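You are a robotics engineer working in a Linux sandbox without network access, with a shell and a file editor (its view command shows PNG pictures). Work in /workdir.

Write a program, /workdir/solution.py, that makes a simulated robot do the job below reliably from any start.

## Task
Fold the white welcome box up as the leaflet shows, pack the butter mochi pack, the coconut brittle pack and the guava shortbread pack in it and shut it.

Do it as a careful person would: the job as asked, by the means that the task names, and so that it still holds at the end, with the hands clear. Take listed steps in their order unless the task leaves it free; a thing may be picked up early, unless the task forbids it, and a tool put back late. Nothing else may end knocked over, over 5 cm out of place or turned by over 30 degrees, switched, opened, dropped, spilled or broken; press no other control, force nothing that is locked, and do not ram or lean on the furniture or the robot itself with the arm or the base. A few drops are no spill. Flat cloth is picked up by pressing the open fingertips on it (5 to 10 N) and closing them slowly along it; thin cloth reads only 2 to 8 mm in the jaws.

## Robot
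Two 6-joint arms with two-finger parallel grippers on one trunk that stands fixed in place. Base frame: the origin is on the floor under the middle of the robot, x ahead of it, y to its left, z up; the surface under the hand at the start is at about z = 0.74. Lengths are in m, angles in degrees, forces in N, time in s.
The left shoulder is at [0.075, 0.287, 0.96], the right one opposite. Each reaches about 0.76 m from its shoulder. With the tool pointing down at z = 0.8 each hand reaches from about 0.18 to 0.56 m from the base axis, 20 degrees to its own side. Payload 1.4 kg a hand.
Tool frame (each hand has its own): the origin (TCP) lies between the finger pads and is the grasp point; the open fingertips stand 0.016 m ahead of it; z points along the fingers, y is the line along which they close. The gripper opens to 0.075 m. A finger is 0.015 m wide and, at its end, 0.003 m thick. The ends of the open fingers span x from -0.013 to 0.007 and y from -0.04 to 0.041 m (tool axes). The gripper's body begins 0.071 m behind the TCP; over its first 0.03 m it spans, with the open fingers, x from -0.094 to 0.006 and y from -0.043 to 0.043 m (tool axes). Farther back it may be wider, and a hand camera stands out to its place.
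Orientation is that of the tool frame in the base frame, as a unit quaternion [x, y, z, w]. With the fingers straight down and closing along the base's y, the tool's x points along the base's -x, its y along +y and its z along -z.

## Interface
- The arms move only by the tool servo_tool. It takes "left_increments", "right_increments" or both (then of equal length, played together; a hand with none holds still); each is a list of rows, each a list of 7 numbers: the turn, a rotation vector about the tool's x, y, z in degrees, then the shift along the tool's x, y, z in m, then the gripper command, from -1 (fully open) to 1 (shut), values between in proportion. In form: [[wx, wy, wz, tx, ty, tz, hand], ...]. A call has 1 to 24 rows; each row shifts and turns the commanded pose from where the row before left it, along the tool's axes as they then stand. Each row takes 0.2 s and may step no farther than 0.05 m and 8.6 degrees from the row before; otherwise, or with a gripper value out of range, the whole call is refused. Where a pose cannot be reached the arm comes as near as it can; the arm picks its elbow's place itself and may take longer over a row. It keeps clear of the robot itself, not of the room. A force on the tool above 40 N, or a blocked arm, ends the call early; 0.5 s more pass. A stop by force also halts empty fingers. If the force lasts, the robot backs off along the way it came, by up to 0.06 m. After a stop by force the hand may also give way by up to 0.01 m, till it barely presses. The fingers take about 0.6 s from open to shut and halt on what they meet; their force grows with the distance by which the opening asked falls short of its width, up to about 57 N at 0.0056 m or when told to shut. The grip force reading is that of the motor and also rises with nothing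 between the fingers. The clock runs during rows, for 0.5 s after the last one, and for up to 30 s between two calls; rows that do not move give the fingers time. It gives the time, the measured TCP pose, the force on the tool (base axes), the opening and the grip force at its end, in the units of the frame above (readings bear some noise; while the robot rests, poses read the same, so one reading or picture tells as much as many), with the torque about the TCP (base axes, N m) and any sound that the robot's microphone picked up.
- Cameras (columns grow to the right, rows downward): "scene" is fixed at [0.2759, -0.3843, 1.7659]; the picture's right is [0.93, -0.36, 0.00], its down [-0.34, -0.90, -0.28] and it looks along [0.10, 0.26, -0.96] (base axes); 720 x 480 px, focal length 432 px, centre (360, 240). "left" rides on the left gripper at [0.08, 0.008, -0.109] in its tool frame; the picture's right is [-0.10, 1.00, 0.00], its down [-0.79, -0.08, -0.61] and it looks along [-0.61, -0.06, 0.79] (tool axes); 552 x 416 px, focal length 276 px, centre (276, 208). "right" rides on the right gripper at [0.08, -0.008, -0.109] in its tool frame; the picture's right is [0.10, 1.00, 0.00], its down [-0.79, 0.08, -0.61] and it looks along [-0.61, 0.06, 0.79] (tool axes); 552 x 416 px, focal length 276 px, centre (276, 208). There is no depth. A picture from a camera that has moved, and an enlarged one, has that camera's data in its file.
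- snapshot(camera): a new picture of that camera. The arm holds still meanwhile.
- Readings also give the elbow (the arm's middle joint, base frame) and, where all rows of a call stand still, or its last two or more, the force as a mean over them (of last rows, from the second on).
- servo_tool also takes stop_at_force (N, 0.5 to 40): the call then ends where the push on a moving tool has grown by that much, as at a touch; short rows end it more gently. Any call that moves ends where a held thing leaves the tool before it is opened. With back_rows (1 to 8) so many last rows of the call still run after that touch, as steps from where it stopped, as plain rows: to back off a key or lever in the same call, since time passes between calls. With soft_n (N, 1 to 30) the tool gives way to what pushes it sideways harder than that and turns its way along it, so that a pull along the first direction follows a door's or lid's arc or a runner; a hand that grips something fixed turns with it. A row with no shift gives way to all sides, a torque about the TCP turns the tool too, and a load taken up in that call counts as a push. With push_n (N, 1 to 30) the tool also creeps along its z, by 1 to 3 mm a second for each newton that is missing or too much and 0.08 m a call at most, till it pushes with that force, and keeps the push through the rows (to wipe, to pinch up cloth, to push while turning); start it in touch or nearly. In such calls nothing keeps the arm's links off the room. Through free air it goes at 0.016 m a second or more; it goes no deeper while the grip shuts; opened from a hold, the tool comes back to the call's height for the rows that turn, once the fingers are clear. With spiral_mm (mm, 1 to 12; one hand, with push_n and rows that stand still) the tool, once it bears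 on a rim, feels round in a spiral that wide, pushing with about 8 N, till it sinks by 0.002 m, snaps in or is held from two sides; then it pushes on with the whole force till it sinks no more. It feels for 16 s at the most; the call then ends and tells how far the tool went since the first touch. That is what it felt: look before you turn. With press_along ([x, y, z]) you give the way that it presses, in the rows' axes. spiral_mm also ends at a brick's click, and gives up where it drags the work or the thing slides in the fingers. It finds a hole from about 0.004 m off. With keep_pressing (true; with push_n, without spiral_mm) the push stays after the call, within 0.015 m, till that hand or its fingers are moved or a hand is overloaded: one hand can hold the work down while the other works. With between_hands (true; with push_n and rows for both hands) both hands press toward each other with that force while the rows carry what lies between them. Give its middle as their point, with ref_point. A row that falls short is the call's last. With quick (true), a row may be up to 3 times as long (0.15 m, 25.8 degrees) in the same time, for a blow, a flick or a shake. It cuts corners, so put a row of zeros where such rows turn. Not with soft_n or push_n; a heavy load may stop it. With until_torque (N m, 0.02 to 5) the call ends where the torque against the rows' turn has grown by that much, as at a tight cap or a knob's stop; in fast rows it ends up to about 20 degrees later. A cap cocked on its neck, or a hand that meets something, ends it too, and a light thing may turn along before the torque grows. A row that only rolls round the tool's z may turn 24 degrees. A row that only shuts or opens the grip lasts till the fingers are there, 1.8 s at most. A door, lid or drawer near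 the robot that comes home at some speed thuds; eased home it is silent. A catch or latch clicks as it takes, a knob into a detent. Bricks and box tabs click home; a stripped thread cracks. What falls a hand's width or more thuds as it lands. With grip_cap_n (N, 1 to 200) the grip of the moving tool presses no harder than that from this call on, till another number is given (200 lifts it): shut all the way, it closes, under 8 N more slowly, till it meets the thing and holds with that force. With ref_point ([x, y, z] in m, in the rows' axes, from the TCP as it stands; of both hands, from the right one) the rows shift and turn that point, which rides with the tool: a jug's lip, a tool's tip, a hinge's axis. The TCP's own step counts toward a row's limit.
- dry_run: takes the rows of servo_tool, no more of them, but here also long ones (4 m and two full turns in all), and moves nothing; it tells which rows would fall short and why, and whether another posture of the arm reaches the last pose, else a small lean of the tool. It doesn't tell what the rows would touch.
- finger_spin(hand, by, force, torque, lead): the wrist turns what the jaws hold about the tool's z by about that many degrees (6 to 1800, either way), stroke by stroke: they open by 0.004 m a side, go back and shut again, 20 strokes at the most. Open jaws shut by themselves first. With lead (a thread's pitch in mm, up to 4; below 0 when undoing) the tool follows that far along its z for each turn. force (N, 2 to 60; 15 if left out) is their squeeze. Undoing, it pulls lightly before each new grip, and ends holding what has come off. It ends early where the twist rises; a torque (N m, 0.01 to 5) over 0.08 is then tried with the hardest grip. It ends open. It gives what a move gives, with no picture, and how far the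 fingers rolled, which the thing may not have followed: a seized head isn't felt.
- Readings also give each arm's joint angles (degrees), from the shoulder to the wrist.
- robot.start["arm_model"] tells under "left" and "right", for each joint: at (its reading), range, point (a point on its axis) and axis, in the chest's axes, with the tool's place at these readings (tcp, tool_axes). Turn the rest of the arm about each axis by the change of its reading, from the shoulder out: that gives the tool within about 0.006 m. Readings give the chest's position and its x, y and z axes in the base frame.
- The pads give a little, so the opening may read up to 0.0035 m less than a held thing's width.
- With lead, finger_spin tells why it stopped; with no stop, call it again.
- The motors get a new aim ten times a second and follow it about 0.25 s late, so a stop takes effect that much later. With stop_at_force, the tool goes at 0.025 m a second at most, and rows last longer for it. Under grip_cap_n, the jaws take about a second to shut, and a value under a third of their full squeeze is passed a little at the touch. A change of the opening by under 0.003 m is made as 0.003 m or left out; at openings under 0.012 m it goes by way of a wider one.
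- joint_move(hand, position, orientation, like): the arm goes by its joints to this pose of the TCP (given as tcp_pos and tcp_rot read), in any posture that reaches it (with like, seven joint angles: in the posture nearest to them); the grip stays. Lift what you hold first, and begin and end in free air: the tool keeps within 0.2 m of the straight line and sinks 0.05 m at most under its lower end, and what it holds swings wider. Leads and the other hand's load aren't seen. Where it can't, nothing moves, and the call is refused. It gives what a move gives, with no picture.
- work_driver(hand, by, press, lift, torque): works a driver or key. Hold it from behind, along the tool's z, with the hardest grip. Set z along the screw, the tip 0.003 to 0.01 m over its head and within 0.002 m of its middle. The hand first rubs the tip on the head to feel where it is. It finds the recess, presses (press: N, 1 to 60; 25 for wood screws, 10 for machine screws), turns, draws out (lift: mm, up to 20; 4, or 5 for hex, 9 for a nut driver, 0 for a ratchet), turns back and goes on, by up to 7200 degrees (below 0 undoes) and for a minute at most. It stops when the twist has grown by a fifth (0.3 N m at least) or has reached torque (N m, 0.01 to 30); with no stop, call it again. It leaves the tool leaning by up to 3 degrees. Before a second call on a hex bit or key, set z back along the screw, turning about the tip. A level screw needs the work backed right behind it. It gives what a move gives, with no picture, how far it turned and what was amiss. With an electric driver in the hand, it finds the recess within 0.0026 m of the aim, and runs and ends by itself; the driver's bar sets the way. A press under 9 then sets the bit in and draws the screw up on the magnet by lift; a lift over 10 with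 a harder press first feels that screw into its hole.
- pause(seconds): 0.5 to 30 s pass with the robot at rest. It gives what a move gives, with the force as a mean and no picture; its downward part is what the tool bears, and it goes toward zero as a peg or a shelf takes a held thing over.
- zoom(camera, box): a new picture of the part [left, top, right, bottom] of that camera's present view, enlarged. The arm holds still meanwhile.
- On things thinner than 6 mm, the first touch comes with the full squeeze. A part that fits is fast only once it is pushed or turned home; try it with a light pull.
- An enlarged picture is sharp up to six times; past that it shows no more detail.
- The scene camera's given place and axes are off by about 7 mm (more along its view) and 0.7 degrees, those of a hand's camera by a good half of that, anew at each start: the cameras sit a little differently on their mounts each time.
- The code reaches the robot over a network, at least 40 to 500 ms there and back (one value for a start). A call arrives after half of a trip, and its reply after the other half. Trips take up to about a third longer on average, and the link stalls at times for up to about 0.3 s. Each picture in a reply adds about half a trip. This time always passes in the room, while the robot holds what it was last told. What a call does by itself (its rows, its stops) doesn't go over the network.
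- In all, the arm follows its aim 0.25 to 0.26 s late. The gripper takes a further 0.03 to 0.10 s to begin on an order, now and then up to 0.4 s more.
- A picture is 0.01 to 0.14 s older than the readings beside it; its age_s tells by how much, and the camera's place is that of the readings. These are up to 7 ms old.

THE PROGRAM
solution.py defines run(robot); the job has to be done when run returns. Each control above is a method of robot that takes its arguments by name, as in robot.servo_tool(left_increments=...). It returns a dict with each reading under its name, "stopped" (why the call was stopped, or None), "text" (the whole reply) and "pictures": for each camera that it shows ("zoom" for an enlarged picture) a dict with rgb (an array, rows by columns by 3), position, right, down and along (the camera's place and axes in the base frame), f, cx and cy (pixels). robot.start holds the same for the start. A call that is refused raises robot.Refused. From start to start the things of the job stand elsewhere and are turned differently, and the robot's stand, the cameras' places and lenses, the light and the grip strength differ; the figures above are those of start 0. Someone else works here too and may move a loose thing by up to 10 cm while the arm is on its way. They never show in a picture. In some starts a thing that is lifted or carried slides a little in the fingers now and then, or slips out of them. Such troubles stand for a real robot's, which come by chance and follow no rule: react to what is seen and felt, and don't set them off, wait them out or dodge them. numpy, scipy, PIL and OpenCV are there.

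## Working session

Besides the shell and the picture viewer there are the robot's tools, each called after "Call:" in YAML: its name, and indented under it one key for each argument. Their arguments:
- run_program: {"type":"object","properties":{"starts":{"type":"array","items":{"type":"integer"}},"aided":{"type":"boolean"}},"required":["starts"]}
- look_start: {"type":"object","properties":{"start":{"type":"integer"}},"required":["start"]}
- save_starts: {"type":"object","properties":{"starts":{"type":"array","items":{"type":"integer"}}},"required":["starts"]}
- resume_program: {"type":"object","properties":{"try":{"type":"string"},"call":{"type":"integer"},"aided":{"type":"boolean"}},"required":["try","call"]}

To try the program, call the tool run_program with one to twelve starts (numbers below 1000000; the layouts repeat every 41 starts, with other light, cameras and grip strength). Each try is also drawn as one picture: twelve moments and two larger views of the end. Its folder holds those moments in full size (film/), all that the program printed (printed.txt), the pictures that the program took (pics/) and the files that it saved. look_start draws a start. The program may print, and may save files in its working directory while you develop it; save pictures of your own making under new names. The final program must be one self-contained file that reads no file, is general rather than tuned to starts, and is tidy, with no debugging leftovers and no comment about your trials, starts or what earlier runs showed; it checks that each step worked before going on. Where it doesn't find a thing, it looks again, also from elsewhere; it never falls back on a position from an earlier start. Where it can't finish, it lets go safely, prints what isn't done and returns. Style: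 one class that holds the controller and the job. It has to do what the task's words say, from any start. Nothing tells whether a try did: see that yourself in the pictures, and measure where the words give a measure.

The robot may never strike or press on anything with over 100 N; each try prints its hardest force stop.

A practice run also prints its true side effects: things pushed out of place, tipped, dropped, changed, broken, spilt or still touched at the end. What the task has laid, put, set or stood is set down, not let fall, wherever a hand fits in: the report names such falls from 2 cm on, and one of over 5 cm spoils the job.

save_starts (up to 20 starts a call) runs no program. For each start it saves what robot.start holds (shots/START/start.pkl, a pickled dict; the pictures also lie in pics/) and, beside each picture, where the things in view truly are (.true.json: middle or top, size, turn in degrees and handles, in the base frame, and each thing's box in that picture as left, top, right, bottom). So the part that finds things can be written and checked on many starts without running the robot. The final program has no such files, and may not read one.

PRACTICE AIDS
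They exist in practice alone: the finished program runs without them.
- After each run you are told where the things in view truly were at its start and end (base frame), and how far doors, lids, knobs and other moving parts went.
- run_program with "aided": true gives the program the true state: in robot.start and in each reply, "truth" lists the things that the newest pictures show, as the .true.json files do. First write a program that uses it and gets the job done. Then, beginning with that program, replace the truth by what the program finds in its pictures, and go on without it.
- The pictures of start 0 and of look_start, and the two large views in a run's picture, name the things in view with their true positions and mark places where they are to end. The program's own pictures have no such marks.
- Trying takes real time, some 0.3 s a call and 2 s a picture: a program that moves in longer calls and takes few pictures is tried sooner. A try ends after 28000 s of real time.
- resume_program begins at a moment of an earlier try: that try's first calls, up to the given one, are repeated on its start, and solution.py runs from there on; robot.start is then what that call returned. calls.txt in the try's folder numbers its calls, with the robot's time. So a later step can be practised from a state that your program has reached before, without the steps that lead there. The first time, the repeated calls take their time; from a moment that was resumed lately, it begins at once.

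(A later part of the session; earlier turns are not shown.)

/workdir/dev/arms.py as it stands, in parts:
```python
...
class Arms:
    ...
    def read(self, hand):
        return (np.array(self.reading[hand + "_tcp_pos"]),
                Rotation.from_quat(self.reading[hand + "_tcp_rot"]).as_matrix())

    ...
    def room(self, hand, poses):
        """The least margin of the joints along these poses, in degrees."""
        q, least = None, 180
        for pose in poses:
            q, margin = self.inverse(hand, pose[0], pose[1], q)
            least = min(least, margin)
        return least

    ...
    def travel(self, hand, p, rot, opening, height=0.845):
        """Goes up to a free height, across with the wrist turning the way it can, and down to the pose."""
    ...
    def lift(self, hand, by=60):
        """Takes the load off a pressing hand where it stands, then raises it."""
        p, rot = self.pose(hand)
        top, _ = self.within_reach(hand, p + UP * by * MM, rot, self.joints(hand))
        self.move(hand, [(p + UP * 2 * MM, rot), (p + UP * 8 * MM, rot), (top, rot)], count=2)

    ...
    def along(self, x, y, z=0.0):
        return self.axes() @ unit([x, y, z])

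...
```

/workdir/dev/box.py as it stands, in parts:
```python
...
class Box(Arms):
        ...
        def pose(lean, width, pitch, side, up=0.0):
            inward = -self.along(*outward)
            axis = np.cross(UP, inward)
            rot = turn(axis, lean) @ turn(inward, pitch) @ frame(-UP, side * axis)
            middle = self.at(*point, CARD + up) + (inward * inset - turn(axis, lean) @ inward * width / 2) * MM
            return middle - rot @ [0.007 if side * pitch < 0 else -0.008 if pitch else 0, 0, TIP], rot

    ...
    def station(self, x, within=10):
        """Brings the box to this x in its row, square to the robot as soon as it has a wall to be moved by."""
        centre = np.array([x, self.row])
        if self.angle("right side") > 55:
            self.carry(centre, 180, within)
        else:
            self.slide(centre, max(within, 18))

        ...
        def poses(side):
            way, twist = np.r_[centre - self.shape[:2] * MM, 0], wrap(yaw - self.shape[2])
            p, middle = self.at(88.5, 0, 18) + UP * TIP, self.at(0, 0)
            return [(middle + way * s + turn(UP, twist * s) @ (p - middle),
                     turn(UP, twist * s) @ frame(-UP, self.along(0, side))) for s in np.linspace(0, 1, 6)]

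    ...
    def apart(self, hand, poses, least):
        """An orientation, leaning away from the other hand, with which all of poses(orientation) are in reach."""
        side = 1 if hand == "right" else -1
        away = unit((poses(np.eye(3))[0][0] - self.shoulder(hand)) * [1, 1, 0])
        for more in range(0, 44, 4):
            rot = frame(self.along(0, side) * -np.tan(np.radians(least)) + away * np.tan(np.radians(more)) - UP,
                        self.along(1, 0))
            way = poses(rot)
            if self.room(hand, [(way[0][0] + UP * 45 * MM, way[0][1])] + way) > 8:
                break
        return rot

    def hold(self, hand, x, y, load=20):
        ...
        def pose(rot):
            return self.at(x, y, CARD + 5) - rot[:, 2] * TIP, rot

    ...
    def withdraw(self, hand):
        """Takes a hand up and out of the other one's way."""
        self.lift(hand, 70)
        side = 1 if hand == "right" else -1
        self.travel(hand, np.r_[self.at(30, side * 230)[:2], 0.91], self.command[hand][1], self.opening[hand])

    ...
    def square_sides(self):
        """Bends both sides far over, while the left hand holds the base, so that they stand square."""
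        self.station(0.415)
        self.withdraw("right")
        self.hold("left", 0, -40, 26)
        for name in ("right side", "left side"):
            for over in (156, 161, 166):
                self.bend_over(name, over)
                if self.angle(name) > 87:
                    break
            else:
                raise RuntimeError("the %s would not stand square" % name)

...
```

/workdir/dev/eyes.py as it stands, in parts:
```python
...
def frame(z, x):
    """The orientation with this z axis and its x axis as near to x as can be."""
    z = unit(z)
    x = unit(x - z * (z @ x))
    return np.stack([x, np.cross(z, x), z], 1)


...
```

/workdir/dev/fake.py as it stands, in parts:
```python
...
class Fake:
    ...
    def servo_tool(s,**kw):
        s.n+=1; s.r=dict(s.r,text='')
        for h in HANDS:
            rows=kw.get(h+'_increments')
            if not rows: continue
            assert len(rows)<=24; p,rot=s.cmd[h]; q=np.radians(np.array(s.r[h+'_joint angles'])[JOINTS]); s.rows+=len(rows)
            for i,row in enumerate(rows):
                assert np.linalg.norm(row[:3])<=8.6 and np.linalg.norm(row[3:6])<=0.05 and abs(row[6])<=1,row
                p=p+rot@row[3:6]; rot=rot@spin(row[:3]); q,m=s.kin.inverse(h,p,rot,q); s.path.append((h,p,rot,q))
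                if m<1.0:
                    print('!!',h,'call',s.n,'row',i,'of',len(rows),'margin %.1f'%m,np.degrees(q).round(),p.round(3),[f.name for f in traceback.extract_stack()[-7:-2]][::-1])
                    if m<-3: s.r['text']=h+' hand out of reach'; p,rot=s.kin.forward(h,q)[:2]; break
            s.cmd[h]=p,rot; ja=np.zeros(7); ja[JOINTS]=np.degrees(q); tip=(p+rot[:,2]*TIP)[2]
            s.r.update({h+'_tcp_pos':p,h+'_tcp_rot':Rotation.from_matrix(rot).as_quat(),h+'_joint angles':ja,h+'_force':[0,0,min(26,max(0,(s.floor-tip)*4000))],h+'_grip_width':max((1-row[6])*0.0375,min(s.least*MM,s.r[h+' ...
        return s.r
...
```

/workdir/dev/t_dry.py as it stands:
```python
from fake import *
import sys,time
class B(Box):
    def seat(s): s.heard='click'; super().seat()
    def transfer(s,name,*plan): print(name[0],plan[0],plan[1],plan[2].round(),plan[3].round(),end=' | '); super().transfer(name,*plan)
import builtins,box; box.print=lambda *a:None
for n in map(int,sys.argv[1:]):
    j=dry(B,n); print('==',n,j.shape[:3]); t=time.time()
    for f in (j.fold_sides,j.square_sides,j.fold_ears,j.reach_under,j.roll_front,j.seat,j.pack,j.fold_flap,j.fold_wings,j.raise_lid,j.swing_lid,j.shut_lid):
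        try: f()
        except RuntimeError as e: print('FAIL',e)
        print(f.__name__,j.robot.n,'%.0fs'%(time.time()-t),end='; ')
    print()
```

```bash
cd /workdir; cat dev/eyes.py
```

```text
"""Fold the welcome box, pack the three packs in it and shut it."""
import itertools

import cv2
import numpy as np
from scipy.optimize import least_squares
from scipy.spatial.transform import Rotation

HANDS = ("left", "right")
UP = np.array([0.0, 0.0, 1.0])
MM = 0.001
TABLE = 0.74
CARD = 3.0                       # thickness of the card, mm
TIP = 0.016                      # the fingertips stand this far ahead of the TCP
JOINTS = [0, 1, 3, 4, 5, 6]      # the readings that belong to real joints
STIFFNESS = np.array([350.0, 400.0, 300.0, 20.0, 22.0, 20.0])   # N m per radian

# Creases of the blank in its own frame (mm; y from the front wall to the lid):
# parent panel, a point on the crease, direction to the free edge, depth of the panel.
CREASES = {
    "right side": ("base", (86.5, 0), (1, 0), 47.5),
    "left side": ("base", (-86.5, 0), (-1, 0), 47.5),
    "right front ear": ("right side", (110, -88.3), (0, -1), 60),
    "left front ear": ("left side", (-110, -88.3), (0, -1), 60),
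    "right back ear": ("right side", (110, 88.3), (0, 1), 55),
    "left back ear": ("left side", (-110, 88.3), (0, 1), 55),
    "front wall": ("base", (0, -91.5), (0, -1), 48.2),
    "wall top": ("front wall", (0, -139.7), (0, -1), 6.7),
    "inner wall": ("wall top", (0, -146.4), (0, -1), 46),
    "back wall": ("base", (0, 91.5), (0, 1), 48.1),
    "lid": ("back wall", (0, 139.6), (0, 1), 172.7),
    "right lid wing": ("lid", (82.2, 225), (1, 0), 39.4),
    "left lid wing": ("lid", (-82.2, 225), (-1, 0), 39.4),
    "lid flap": ("lid", (0, 312.3), (0, 1), 39.4),
}
PANELS = ["base", *CREASES]

# Corners of the panels and of the slots on the blank's right half; the left half mirrors them.
CORNERS = {
    "base": [(86.5, -91.5), (86.5, 91.5)],
    "side": [(86.5, -88.3), (134, -88.3), (134, 88.3), (86.5, 88.3)],
    "front ear": [(89.5, -88.3), (89.5, -148.2), (122, -148.2), (131.8, -128.5), (131.8, -88.3)],
    "back ear": [(89.5, 88.3), (131.8, 88.3), (131.8, 123.5), (122, 143.2), (89.5, 143.2)],
    "front wall": [(86.5, -139.7), (86.5, -91.5)],
    "wall top": [(83.7, -146.4), (83.7, -139.7)],
    "inner wall": [(30.5, -192.5), (30.5, -195.5), (64.5, -195.5), (64.5, -192.5), (80.7, -192.5), (83.7, -146.4)],
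    "back wall": [(86.5, 91.5), (86.5, 139.6)],
    "lid": [(82.2, 139.6), (82.2, 312.3)],
    "lid wing": [(82.2, 145.5), (90.5, 148), (99.5, 155.2), (109.5, 167.7), (121.6, 190), (121.6, 290), (82.2, 305)],
    "lid flap": [(77, 312.3), (65.7, 351.8)],
    "slot": [(28.8, -87.7), (28.8, -82.7), (65.8, -82.7), (65.8, -87.7)],
}

# The packs: size (mm), tint (logarithm of red and of blue over green) and the share of that tint which still counts.
PACKS = {
    "butter mochi pack": ((44, 115, 22), (0.15, -0.66), 0.5),
    "coconut brittle pack": ((40, 115, 18), (-0.45, 0.05), 0.3),
    "guava shortbread pack": ((42, 115, 20), (0.43, 0.15), 0.5),
}


# -------------------------------------------------------------------- geometry

def unit(v):
    return np.asarray(v, float) / np.linalg.norm(v)


def spin(vector):
    """The rotation for a rotation vector in degrees."""
    return cv2.Rodrigues(np.radians(np.asarray(vector, float)))[0]


def spin_of(rot):
    return np.degrees(Rotation.from_matrix(rot).as_rotvec())


def turn(axis, degrees):
    return spin(unit(axis) * degrees)


def frame(z, x):
    """The orientation with this z axis and its x axis as near to x as can be."""
    z = unit(z)
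    x = unit(x - z * (z @ x))
    return np.stack([x, np.cross(z, x), z], 1)


def sin(degrees):
    return np.sin(np.radians(degrees))


def cos(degrees):
    return np.cos(np.radians(degrees))


def wrap(degrees):
    return (degrees + 180) % 360 - 180


def outline(name):
    side, _, rest = name.partition(" ")
    if side in HANDS:
        corners = np.array(CORNERS[rest], float)
        return corners if side == "right" else corners[::-1] * [-1, 1]
    half = np.array(CORNERS[name], float)
    return np.vstack([half, half[::-1] * [-1, 1]])


def chain(name):
    """The creases between the base and this panel."""
    return [] if name == "base" else chain(CREASES[name][0]) + [name]


def layout(shape):
    """Rotation and shift (mm, base frame) of each panel for a shape: x, y, yaw and the angles of the creases."""
    poses = {"base": (turn(UP, shape[2]), np.r_[shape[:2], TABLE / MM])}
    for (name, (parent, point, outward, _)), angle in zip(CREASES.items(), shape[3:]):
        rot, shift = poses[parent]
        fold, hinge = turn((outward[1], -outward[0], 0), angle), np.array([*point, CARD / 2])
        poses[name] = rot @ fold, shift + rot @ (hinge - fold @ hinge)
    return np.array([pose[0] for pose in poses.values()]), np.array([pose[1] for pose in poses.values()])


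def rim_points(gap=5.0):
    """Points along the rims of the panels: their panel, place, way out of the card and crease (-1: a cut edge)."""
    rows = []
    for name, corners in [(name, outline(name)) for name in PANELS] + [("base", outline(h + " slot")) for h in HANDS]:
        hinges = [(k, *crease[1:3]) for k, (child, crease) in enumerate(CREASES.items()) if name in (child, crease[0])]
        for a, b in zip(corners, np.roll(corners, -1, 0)):
            count, out = int(np.linalg.norm(b - a) / gap), unit([b[1] - a[1], a[0] - b[0]])
            for i in range(count):
                point = a + (b - a) * (i + 0.5) / count
                on = [k for k, pin, way in hinges if abs((point - pin) @ way) < 0.5 and abs(out @ way) > 0.99]
                rows.append((PANELS.index(name), *point + 0.35 * out, *out, max(on + [-1])))
    rows = np.array(rows, float)
    return rows[:, 0].astype(int), rows[:, 1:3], rows[:, 3:5], rows[:, 5].astype(int)


def hull_lines(name):
    hull = cv2.convexHull(outline(name).astype(np.float32))[:, 0].astype(float)
    out = np.array([unit((b[1] - a[1], a[0] - b[0])) for a, b in zip(hull, np.roll(hull, -1, 0))])
    return out, np.sum(out * hull, 1)


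RIM_PANEL, RIM_PLACE, RIM_OUT, RIM_CREASE = rim_points()
HULLS = [hull_lines(name) for name in PANELS]
CARRIED = np.array([[crease in chain(name) for crease in CREASES] for name in PANELS])


# -------------------------------------------------------------------- pictures (lengths in mm)

def make_view(picture, gripper):
    """A picture's brightness and blueness, the parts of it that the dark robot hides, and its camera."""
    rgb = cv2.GaussianBlur(np.array(picture["rgb"], np.float32), (0, 0), 0.8) + 6
    light, blue = np.log(rgb.mean(2)), np.log(2 * rgb[..., 2] / (rgb[..., 0] + rgb[..., 1]))
    dark = (light < np.percentile(light, 85) - 0.9).astype(np.uint8)
    blind = cv2.dilate(cv2.morphologyEx(dark, cv2.MORPH_OPEN, np.ones((7, 7))), np.ones((3, 3)))
    if gripper:
        blind[300:] = 1
    axes = np.array([picture[key] for key in ("right", "down", "along")]).T
    return dict(rgb=rgb, light=light, blue=blue, blind=blind, f=float(picture["f"]),
                middle=np.array([picture["cx"], picture["cy"]]) - 0.5,
                eye=np.array(picture["position"]) / MM, rot=Rotation.from_matrix(axes).as_matrix())


def displaced(view, error):
    """The view with its camera shifted and turned about its pivot."""
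    rot = spin(error[3:])
    return {**view, "eye": view["pivot"] + error[:3] + rot @ (view["eye"] - view["pivot"]),
            "rot": rot @ view["rot"], "pivot": view["pivot"] + error[:3]}


def pixels(view, points):
    local = (points - view["eye"]) @ view["rot"]
    return view["middle"] + view["f"] * local[..., :2] / np.maximum(local[..., 2:], 1)


def sample(image, at, outside=None):
    at = at.astype(np.float32)
    if outside is None:
        return cv2.remap(image, at[..., 0], at[..., 1], cv2.INTER_LINEAR, borderMode=cv2.BORDER_REPLICATE)
    return cv2.remap(image, at[..., 0], at[..., 1], cv2.INTER_NEAREST, borderValue=outside)


def crossings(rots, shifts, eye, points):
    """For each panel and point: how far beyond the point the line of sight meets the panel (nan: nowhere)."""
    beyond = np.full((len(rots), len(points)), np.nan)
    length = np.linalg.norm(points - eye, axis=1)
    for k, (rot, shift, (out, limit)) in enumerate(zip(rots, shifts, HULLS)):
        start, ray = (eye - shift) @ rot, (points - eye) @ rot
        share = (CARD * (start[2] > CARD / 2) - start[2]) / (ray[:, 2] + 1e-9)
        inside = np.all((start[:2] + share[:, None] * ray[:, :2]) @ out.T < limit, 1) & (share > 0)
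        beyond[k, inside] = ((share - 1) * length)[inside]
    return beyond


def rims(view, shape, panels=None, anywhere=False):
    """The rim points of these panels that no other panel hides, with their places and normals in the picture."""
    rots, shifts = layout(shape)
    inner = np.einsum("ki,ki->k", view["eye"] - shifts, rots[:, :, 2]) > CARD / 2
    wanted = (RIM_CREASE < 0) | (shape[3:][RIM_CREASE] > 35) & ~inner[RIM_PANEL]
    index = np.flatnonzero(wanted & (True if panels is None else panels[RIM_PANEL]))
    own = RIM_PANEL[index]
    points = np.einsum("nij,nj->ni", rots[own], np.c_[RIM_PLACE[index], CARD * inner[own]]) + shifts[own]
    out = np.einsum("nij,nj->ni", rots[own][:, :, :2], RIM_OUT[index])
    at = pixels(view, points)
    tangent = pixels(view, points + np.cross(rots[own][:, :, 2], out)) - at
    scale = np.linalg.norm(tangent, axis=1) + 1e-9
    normal = tangent[:, ::-1] * [1, -1] / scale[:, None]
    facing = np.sum(normal * (pixels(view, points + out) - at), 1)
    rim = dict(panel=own, points=points, at=at, normal=normal * np.sign(facing)[:, None], weight=np.minimum(scale, 1))
    keep = ((points - view["eye"]) @ view["rot"][:, 2] > 30) & (np.abs(facing) > 0.05 * scale)
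    if not anywhere:
        keep &= np.all((at > 4) & (at < np.array(view["blind"].shape[::-1]) - 5), 1)
        keep[keep] = view["blind"][tuple((at - 4 * rim["normal"])[keep].round().astype(int).T[::-1])] == 0
    rim = {key: value[keep] for key, value in rim.items()}
    others = np.arange(len(PANELS))[:, None] != rim["panel"]
    beside = rim["points"] + 2 * rim["normal"] @ view["rot"][:, :2].T
    rim["backed"] = np.any(others & (crossings(rots, shifts, view["eye"], beside) > -4), 0)
    keep = ~np.any(others & (crossings(rots, shifts, view["eye"], rim["points"]) < -1), 0)
    return {key: value[keep] for key, value in rim.items()}


def rim_likeness(light, blue, backed):
    """How plainly these steps in brightness and blueness show the white card's rim; 1 is just plain."""
    return np.maximum(blue, 0) / 0.03 + np.where(backed, np.abs(light), np.maximum(light, -0.3 * light)) / 0.1


def squash(likeness):
    return likeness ** 2 / (1 + likeness ** 2)


def matches(view, rim, reach):
    """For each rim point: how many pixels outward the picture shows a rim, and how well that fits (0 to 1)."""
    offsets, normal = np.arange(-reach, reach + 0.1, 0.5), rim["normal"][:, None]
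    if not len(normal):
        return np.zeros(0), np.zeros(0)
    grid = rim["at"][:, None] + normal * offsets[:, None]
    steps = [sum(sign * sample(view[channel], grid + side * normal[..., ::-1] * [1, -1] - 1.2 * sign * normal)
                 for side in (-2, 0, 2) for sign in (1, -1)) / 3 for channel in ("light", "blue")]
    likeness = rim_likeness(*steps, rim["backed"][:, None])
    peak = (likeness >= np.roll(likeness, 1, 1)) & (likeness > np.roll(likeness, -1, 1)) & (abs(offsets) < reach)
    peak &= sample(view["blind"], grid - 4 * normal, 1) == 0
    merit = squash(likeness) * peak * np.exp(-0.5 * (offsets / (0.6 * reach)) ** 2)
    return offsets[merit.argmax(1)], merit.max(1)


def agreement(view, shape, panels=None):
    """How many rim points of these panels the picture bears out, and how many are in view."""
    rim = rims(view, shape, panels)
    return matches(view, rim, 4)[1] @ rim["weight"], rim["weight"].sum()


def slopes(view, shape, rim):
    """Pixels across each rim point per unit of the shape, and per unit of the camera's error."""
    rots, shifts = layout(shape)
    points = rim["points"]
    local = (points - view["eye"]) @ view["rot"]
    pull = np.c_[rim["normal"], -np.sum(rim["normal"] * local[:, :2], 1) / local[:, 2]]
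    pull = view["f"] * pull / local[:, 2:] @ view["rot"].T
    axes = np.einsum("kij,kj->ki", rots[1:], [(c[2][1], -c[2][0], 0) for c in CREASES.values()])
    pins = np.einsum("kij,kj->ki", rots[1:], [(*c[1], CARD / 2) for c in CREASES.values()]) + shifts[1:]
    folds = np.einsum("nki,ni->nk", np.cross(axes, points[:, None] - pins), pull) * CARRIED[rim["panel"]]
    yaw = np.sum(np.cross(UP, points - shifts[0]) * pull, 1)
    return np.c_[pull[:, :2], np.radians(np.c_[yaw, folds]), -pull, np.radians(np.cross(pull, points - view["pivot"]))]


def refine(view, shape, spread, reaches=(8, 6, 4, 3, 3), panels=None):
    """Moves the box and the camera, each within its spread, till the rims lie on those in the picture.

    Gives the shape, the view with its camera put right, and the information matrix of both."""
    prior, stiffness = np.r_[shape, np.zeros(6)], np.r_[spread, view["spread"]] ** -2.0
    x = prior.copy()
    for reach in reaches:
        seen = displaced(view, x[-6:])
        rim = rims(seen, x[:-6], panels)
        rows, (gaps, merit) = slopes(seen, x[:-6], rim), matches(seen, rim, reach)
        step, width = np.zeros(len(x)), reach / 2
        for _ in range(6):
            trust = 0.3 * merit ** 2 * rim["weight"] / (1 + ((gaps - rows @ step) / width) ** 2) ** 2
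            information = np.diag(stiffness) + rows.T @ (rows * trust[:, None])
            step = np.linalg.solve(information, stiffness * (prior - x) + rows.T @ (trust * gaps))
            width = max(1.2, 0.7 * width)
        x += step
    return x[:-6], displaced(view, x[-6:]), information


def rim_maps(view, slack):
    """For 16 directions: how much each pixel, give or take the slack, looks like a rim that faces that way."""
    light, blue = (np.stack(np.gradient(view[channel])[::-1], -1) * -2.4 for channel in ("light", "blue"))
    maps, blind = [], cv2.dilate(view["blind"], np.ones((7, 7)))
    for angle in np.arange(16) * 22.5:
        normal, tangent = np.float32([cos(angle), sin(angle)]), np.float32([-sin(angle), cos(angle)])
        likeness = (rim_likeness(light @ normal, blue @ normal, False)
                    - 1.5 * rim_likeness(light @ tangent, np.abs(blue @ tangent), True))
        score = squash(np.maximum(cv2.blur(likeness, (3, 3)), 0)) * (blind == 0)
        score = cv2.blur(cv2.dilate(score, np.ones((2 * slack + 1,) * 2)), (slack | 1,) * 2)
        score -= np.where(blind, score, cv2.blur(score, (41, 41)))
        maps.append(np.pad(score[1:-1, 1:-1], 1))
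    return np.array(maps)


def search(view, shape, reach, swing, gap, panels=None, count=3):
    """The best few shapes among those with the box shifted and turned this far, tried on a grid."""
    xs, ys = (np.arange(-r, r + 0.1, gap) for r in np.broadcast_to(reach, 2))
    grid = np.stack(np.meshgrid(xs, ys, [0.0], indexing="ij"), -1).reshape(-1, 3)
    yaws = shape[2] + np.linspace(-swing, swing, 2 * int(np.ceil(swing / (0.4 * gap))) + 1)
    scores = np.zeros((len(yaws), len(grid)))
    maps = rim_maps(view, int(np.ceil(0.5 * gap * view["f"] / np.linalg.norm(view["eye"] - [*shape[:2], TABLE / MM]))))
    for score, yaw in zip(scores, yaws):
        rim = {key: value[::3] for key, value in rims(view, np.r_[shape[:2], yaw, shape[3:]], panels, True).items()}
        way = np.round(np.degrees(np.arctan2(*rim["normal"].T[::-1])) / 22.5).astype(int) % 16
        at = np.clip(pixels(view, rim["points"] + grid[:, None]), 0, np.array(maps.shape[:0:-1]) - 1).round().astype(int)
        score += maps[way, at[..., 1], at[..., 0]] @ rim["weight"]
    shapes = []
    for _ in range(count):
        i, k = np.unravel_index(scores.argmax(), scores.shape)
        shapes.append(np.r_[shape[:2] + grid[k, :2], yaws[i], shape[3:]])
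        scores[max(i - 2, 0):i + 3, np.linalg.norm(grid - grid[k], axis=1) < 2.5 * gap] = -np.inf
    return shapes


def fingertip(light, near):
    """The pixel of the tip of the dark finger that points up the picture near this place."""
    x, y = np.round(near).astype(int)
    patch = cv2.resize(np.exp(light[y - 24:y + 26, x - 24:x + 25]), None, fx=4, fy=4, interpolation=cv2.INTER_CUBIC)
    level = (np.percentile(patch[-16:], 10) + np.median(patch[:80])) / 2
    label = cv2.connectedComponents((patch < level).astype(np.uint8))[1]
    rows, columns = np.nonzero(label == np.bincount(label[-1], label[-1] > 0).argmax())
    return np.array([x - 24 + (columns[rows < rows.min() + 14].mean() - 1.5) / 4, y - 24 + (rows.min() - 2) / 4])


def pack_corners(name, place):
    """The corners (mm) of a pack that lies at this place: x, y and the direction of its length."""
    width, length, height = PACKS[name][0]
    corners = [(x * length / 2, y * width / 2, z) for z in (0, height) for x, y in ((1, 1), (-1, 1), (-1, -1), (1, -1))]
    return corners @ turn(UP, place[2]).T + [*place[:2], TABLE / MM + CARD / 3]


def outside(corners, points):
    """How far the points lie outside the convex hull of these corners, in the plane."""
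    hull = corners[cv2.convexHull(corners.astype(np.float32), returnPoints=False)[:, 0]]
    out = (np.roll(hull, -1, 0) - hull)[:, ::-1] * [1, -1]
    out /= np.linalg.norm(out, axis=1)[:, None] + 1e-9
    return np.max(points @ out.T - np.sum(out * hull, 1), 1)


def find_pack(view, name):
    """The place of a pack on the desk or in the box, and how well its outline fits the picture (0 to 1)."""
    (_, _, height), tint, least = PACKS[name]
    chroma = np.log(view["rgb"][..., ::2] / view["rgb"][..., 1:2])
    chroma -= np.median(chroma[view["light"] > np.percentile(view["light"], 70)], 0)
    along, across = np.moveaxis(chroma @ np.array([tint, (-tint[1], tint[0])]).T / np.dot(tint, tint), -1, 0)
    mask = ((along > least) & (np.abs(across) < 0.1 + 0.3 * along)).astype(np.uint8)
    mask = cv2.morphologyEx(cv2.medianBlur(mask, 3), cv2.MORPH_CLOSE, np.ones((5, 5)))
    best = None, 0.0
    for contour in cv2.findContours(mask, cv2.RETR_EXTERNAL, cv2.CHAIN_APPROX_NONE)[0]:
        if len(contour) < 40:
            continue
        seen = cv2.fillConvexPoly(np.zeros_like(mask), cv2.convexHull(contour), 1)
        edge = cv2.findContours(seen, cv2.RETR_EXTERNAL, cv2.CHAIN_APPROX_NONE)[0][0][:, 0].astype(float)
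        rays = np.c_[(edge - view["middle"]) / view["f"], np.ones(len(edge))] @ view["rot"].T
        ground = view["eye"] + rays * (TABLE / MM + 0.7 * height - view["eye"][2]) / np.minimum(rays[:, 2:], -0.05)
        middle, sides, yaw = cv2.minAreaRect(ground[:, :2].astype(np.float32))
        if not (180 < middle[0] < 760 and -330 < middle[1] < 420 and 25 < min(sides) and 50 < max(sides) < 190):
            continue

        def gaps(place):
            """The coloured patch lies within the pack's outline, and fills it but for what is hidden or printed."""
            beyond = outside(pixels(view, pack_corners(name, place)), edge) + 0.4
            return np.r_[np.where(beyond > 0, 2, 0.7) * beyond, (place[:2] - middle) / 30]

        place = least_squares(gaps, [*middle, yaw + 90 * (sides[1] > sides[0])], loss="cauchy", f_scale=2).x
        hull = cv2.convexHull(pixels(view, pack_corners(name, place)).astype(np.float32))
        fitted = cv2.fillConvexPoly(np.zeros_like(mask), hull.round().astype(np.int32), 1)
        share = np.sum(seen & fitted) / (max(cv2.contourArea(hull), fitted.sum()) + np.sum(seen > fitted))
        if share > best[1]:
            best = place, share
    return best
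```

```bash
cd /workdir/dev; python - <<'E'
import re
s=open('box.py').read()
s=s.replace("""        for more in range(0, 44, 4):
            rot = frame(self.along(0, side) * -np.tan(np.radians(least)) + away * np.tan(np.radians(more)) - UP,
                        self.along(1, 0))
            way = poses(rot)
            if self.room(hand, [(way[0][0] + UP * 45 * MM, way[0][1])] + way) > 8:
                break
        return rot
""","""        best = -np.inf, None
        for more in range(0, 56, 4):
            rot = frame(self.along(0, side) * -np.tan(np.radians(least)) + away * np.tan(np.radians(more)) - UP,
                        self.along(1, 0))
            way = poses(rot)
            spare = self.room(hand, [(way[0][0] + UP * 45 * MM, way[0][1])] + way)
            if spare > best[0]:
                best = spare + 1, rot
            if spare > 8:
                break
        return best[1]
""")
s=s.replace("""        self.lift(hand, 70)
        side = 1 if hand == "right" else -1
        self.travel(""","""        if self.pose(hand)[0][2] < 0.86:
            self.lift(hand, 70)
        side = 1 if hand == "right" else -1
        self.travel(""")
s=s.replace("self.station(0.415)\n","self.station(np.interp(self.row, (-0.26, -0.19), (0.385, 0.415)))\n")
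open('box.py','w').write(s)
s=open('fake.py').read()
s=s.replace("                    if m<-3:","                    if m<-20: raise RuntimeError('far out of reach')\n                    if m<-3:")
open('fake.py','w').write(s)
E
(timeout 280 python t_dry.py 18 2>&1 | cut -c1-260 | head -14) & (timeout 280 python t_dry.py 9 2>&1 | cut -c1-260 | head -14); wait
```

```text
== 9 [ 467. -248.  146.]
fold_sides 124 1s; square_sides 169 2s; fold_ears 260 3s; reach_under 281 3s; roll_front 313 4s; seat 325 4s; b right [20, 0, 0] [394. 123. 200.] [ 433. -213.  180.] | c left [24, 0, 0] [563. 129. 177.] [430. -98. 180.] | c right [0, 0, 0] [430. -98. 180.] [ 4
== 18 [ 485. -260.  156.]
fold_sides 193 2s; square_sides 250 2s; fold_ears 341 4s; reach_under 362 4s; roll_front 394 4s; !! left call 395 row 3 of 7 margin -0.3 [ 58.  79.  14.  72. 109.  55.] [ 0.4 -0.2  0.8] ['lift', 'withdraw', 'seat', 'seat', '<module>']
seat 406 5s; b right [20, 0, 0] [436.  80. 174.] [ 433. -225.  180.] | c left [44, 0, 21] [645.  13. 135.] [ 430. -110.  180.] | c right [0, 0, 0] [ 430. -110.  180.] [ 433. -274.  180.] | g right [10, 0, 0] [444.  -1. 180.] [ 433. -319.  180.] | pack 494 14s;
```

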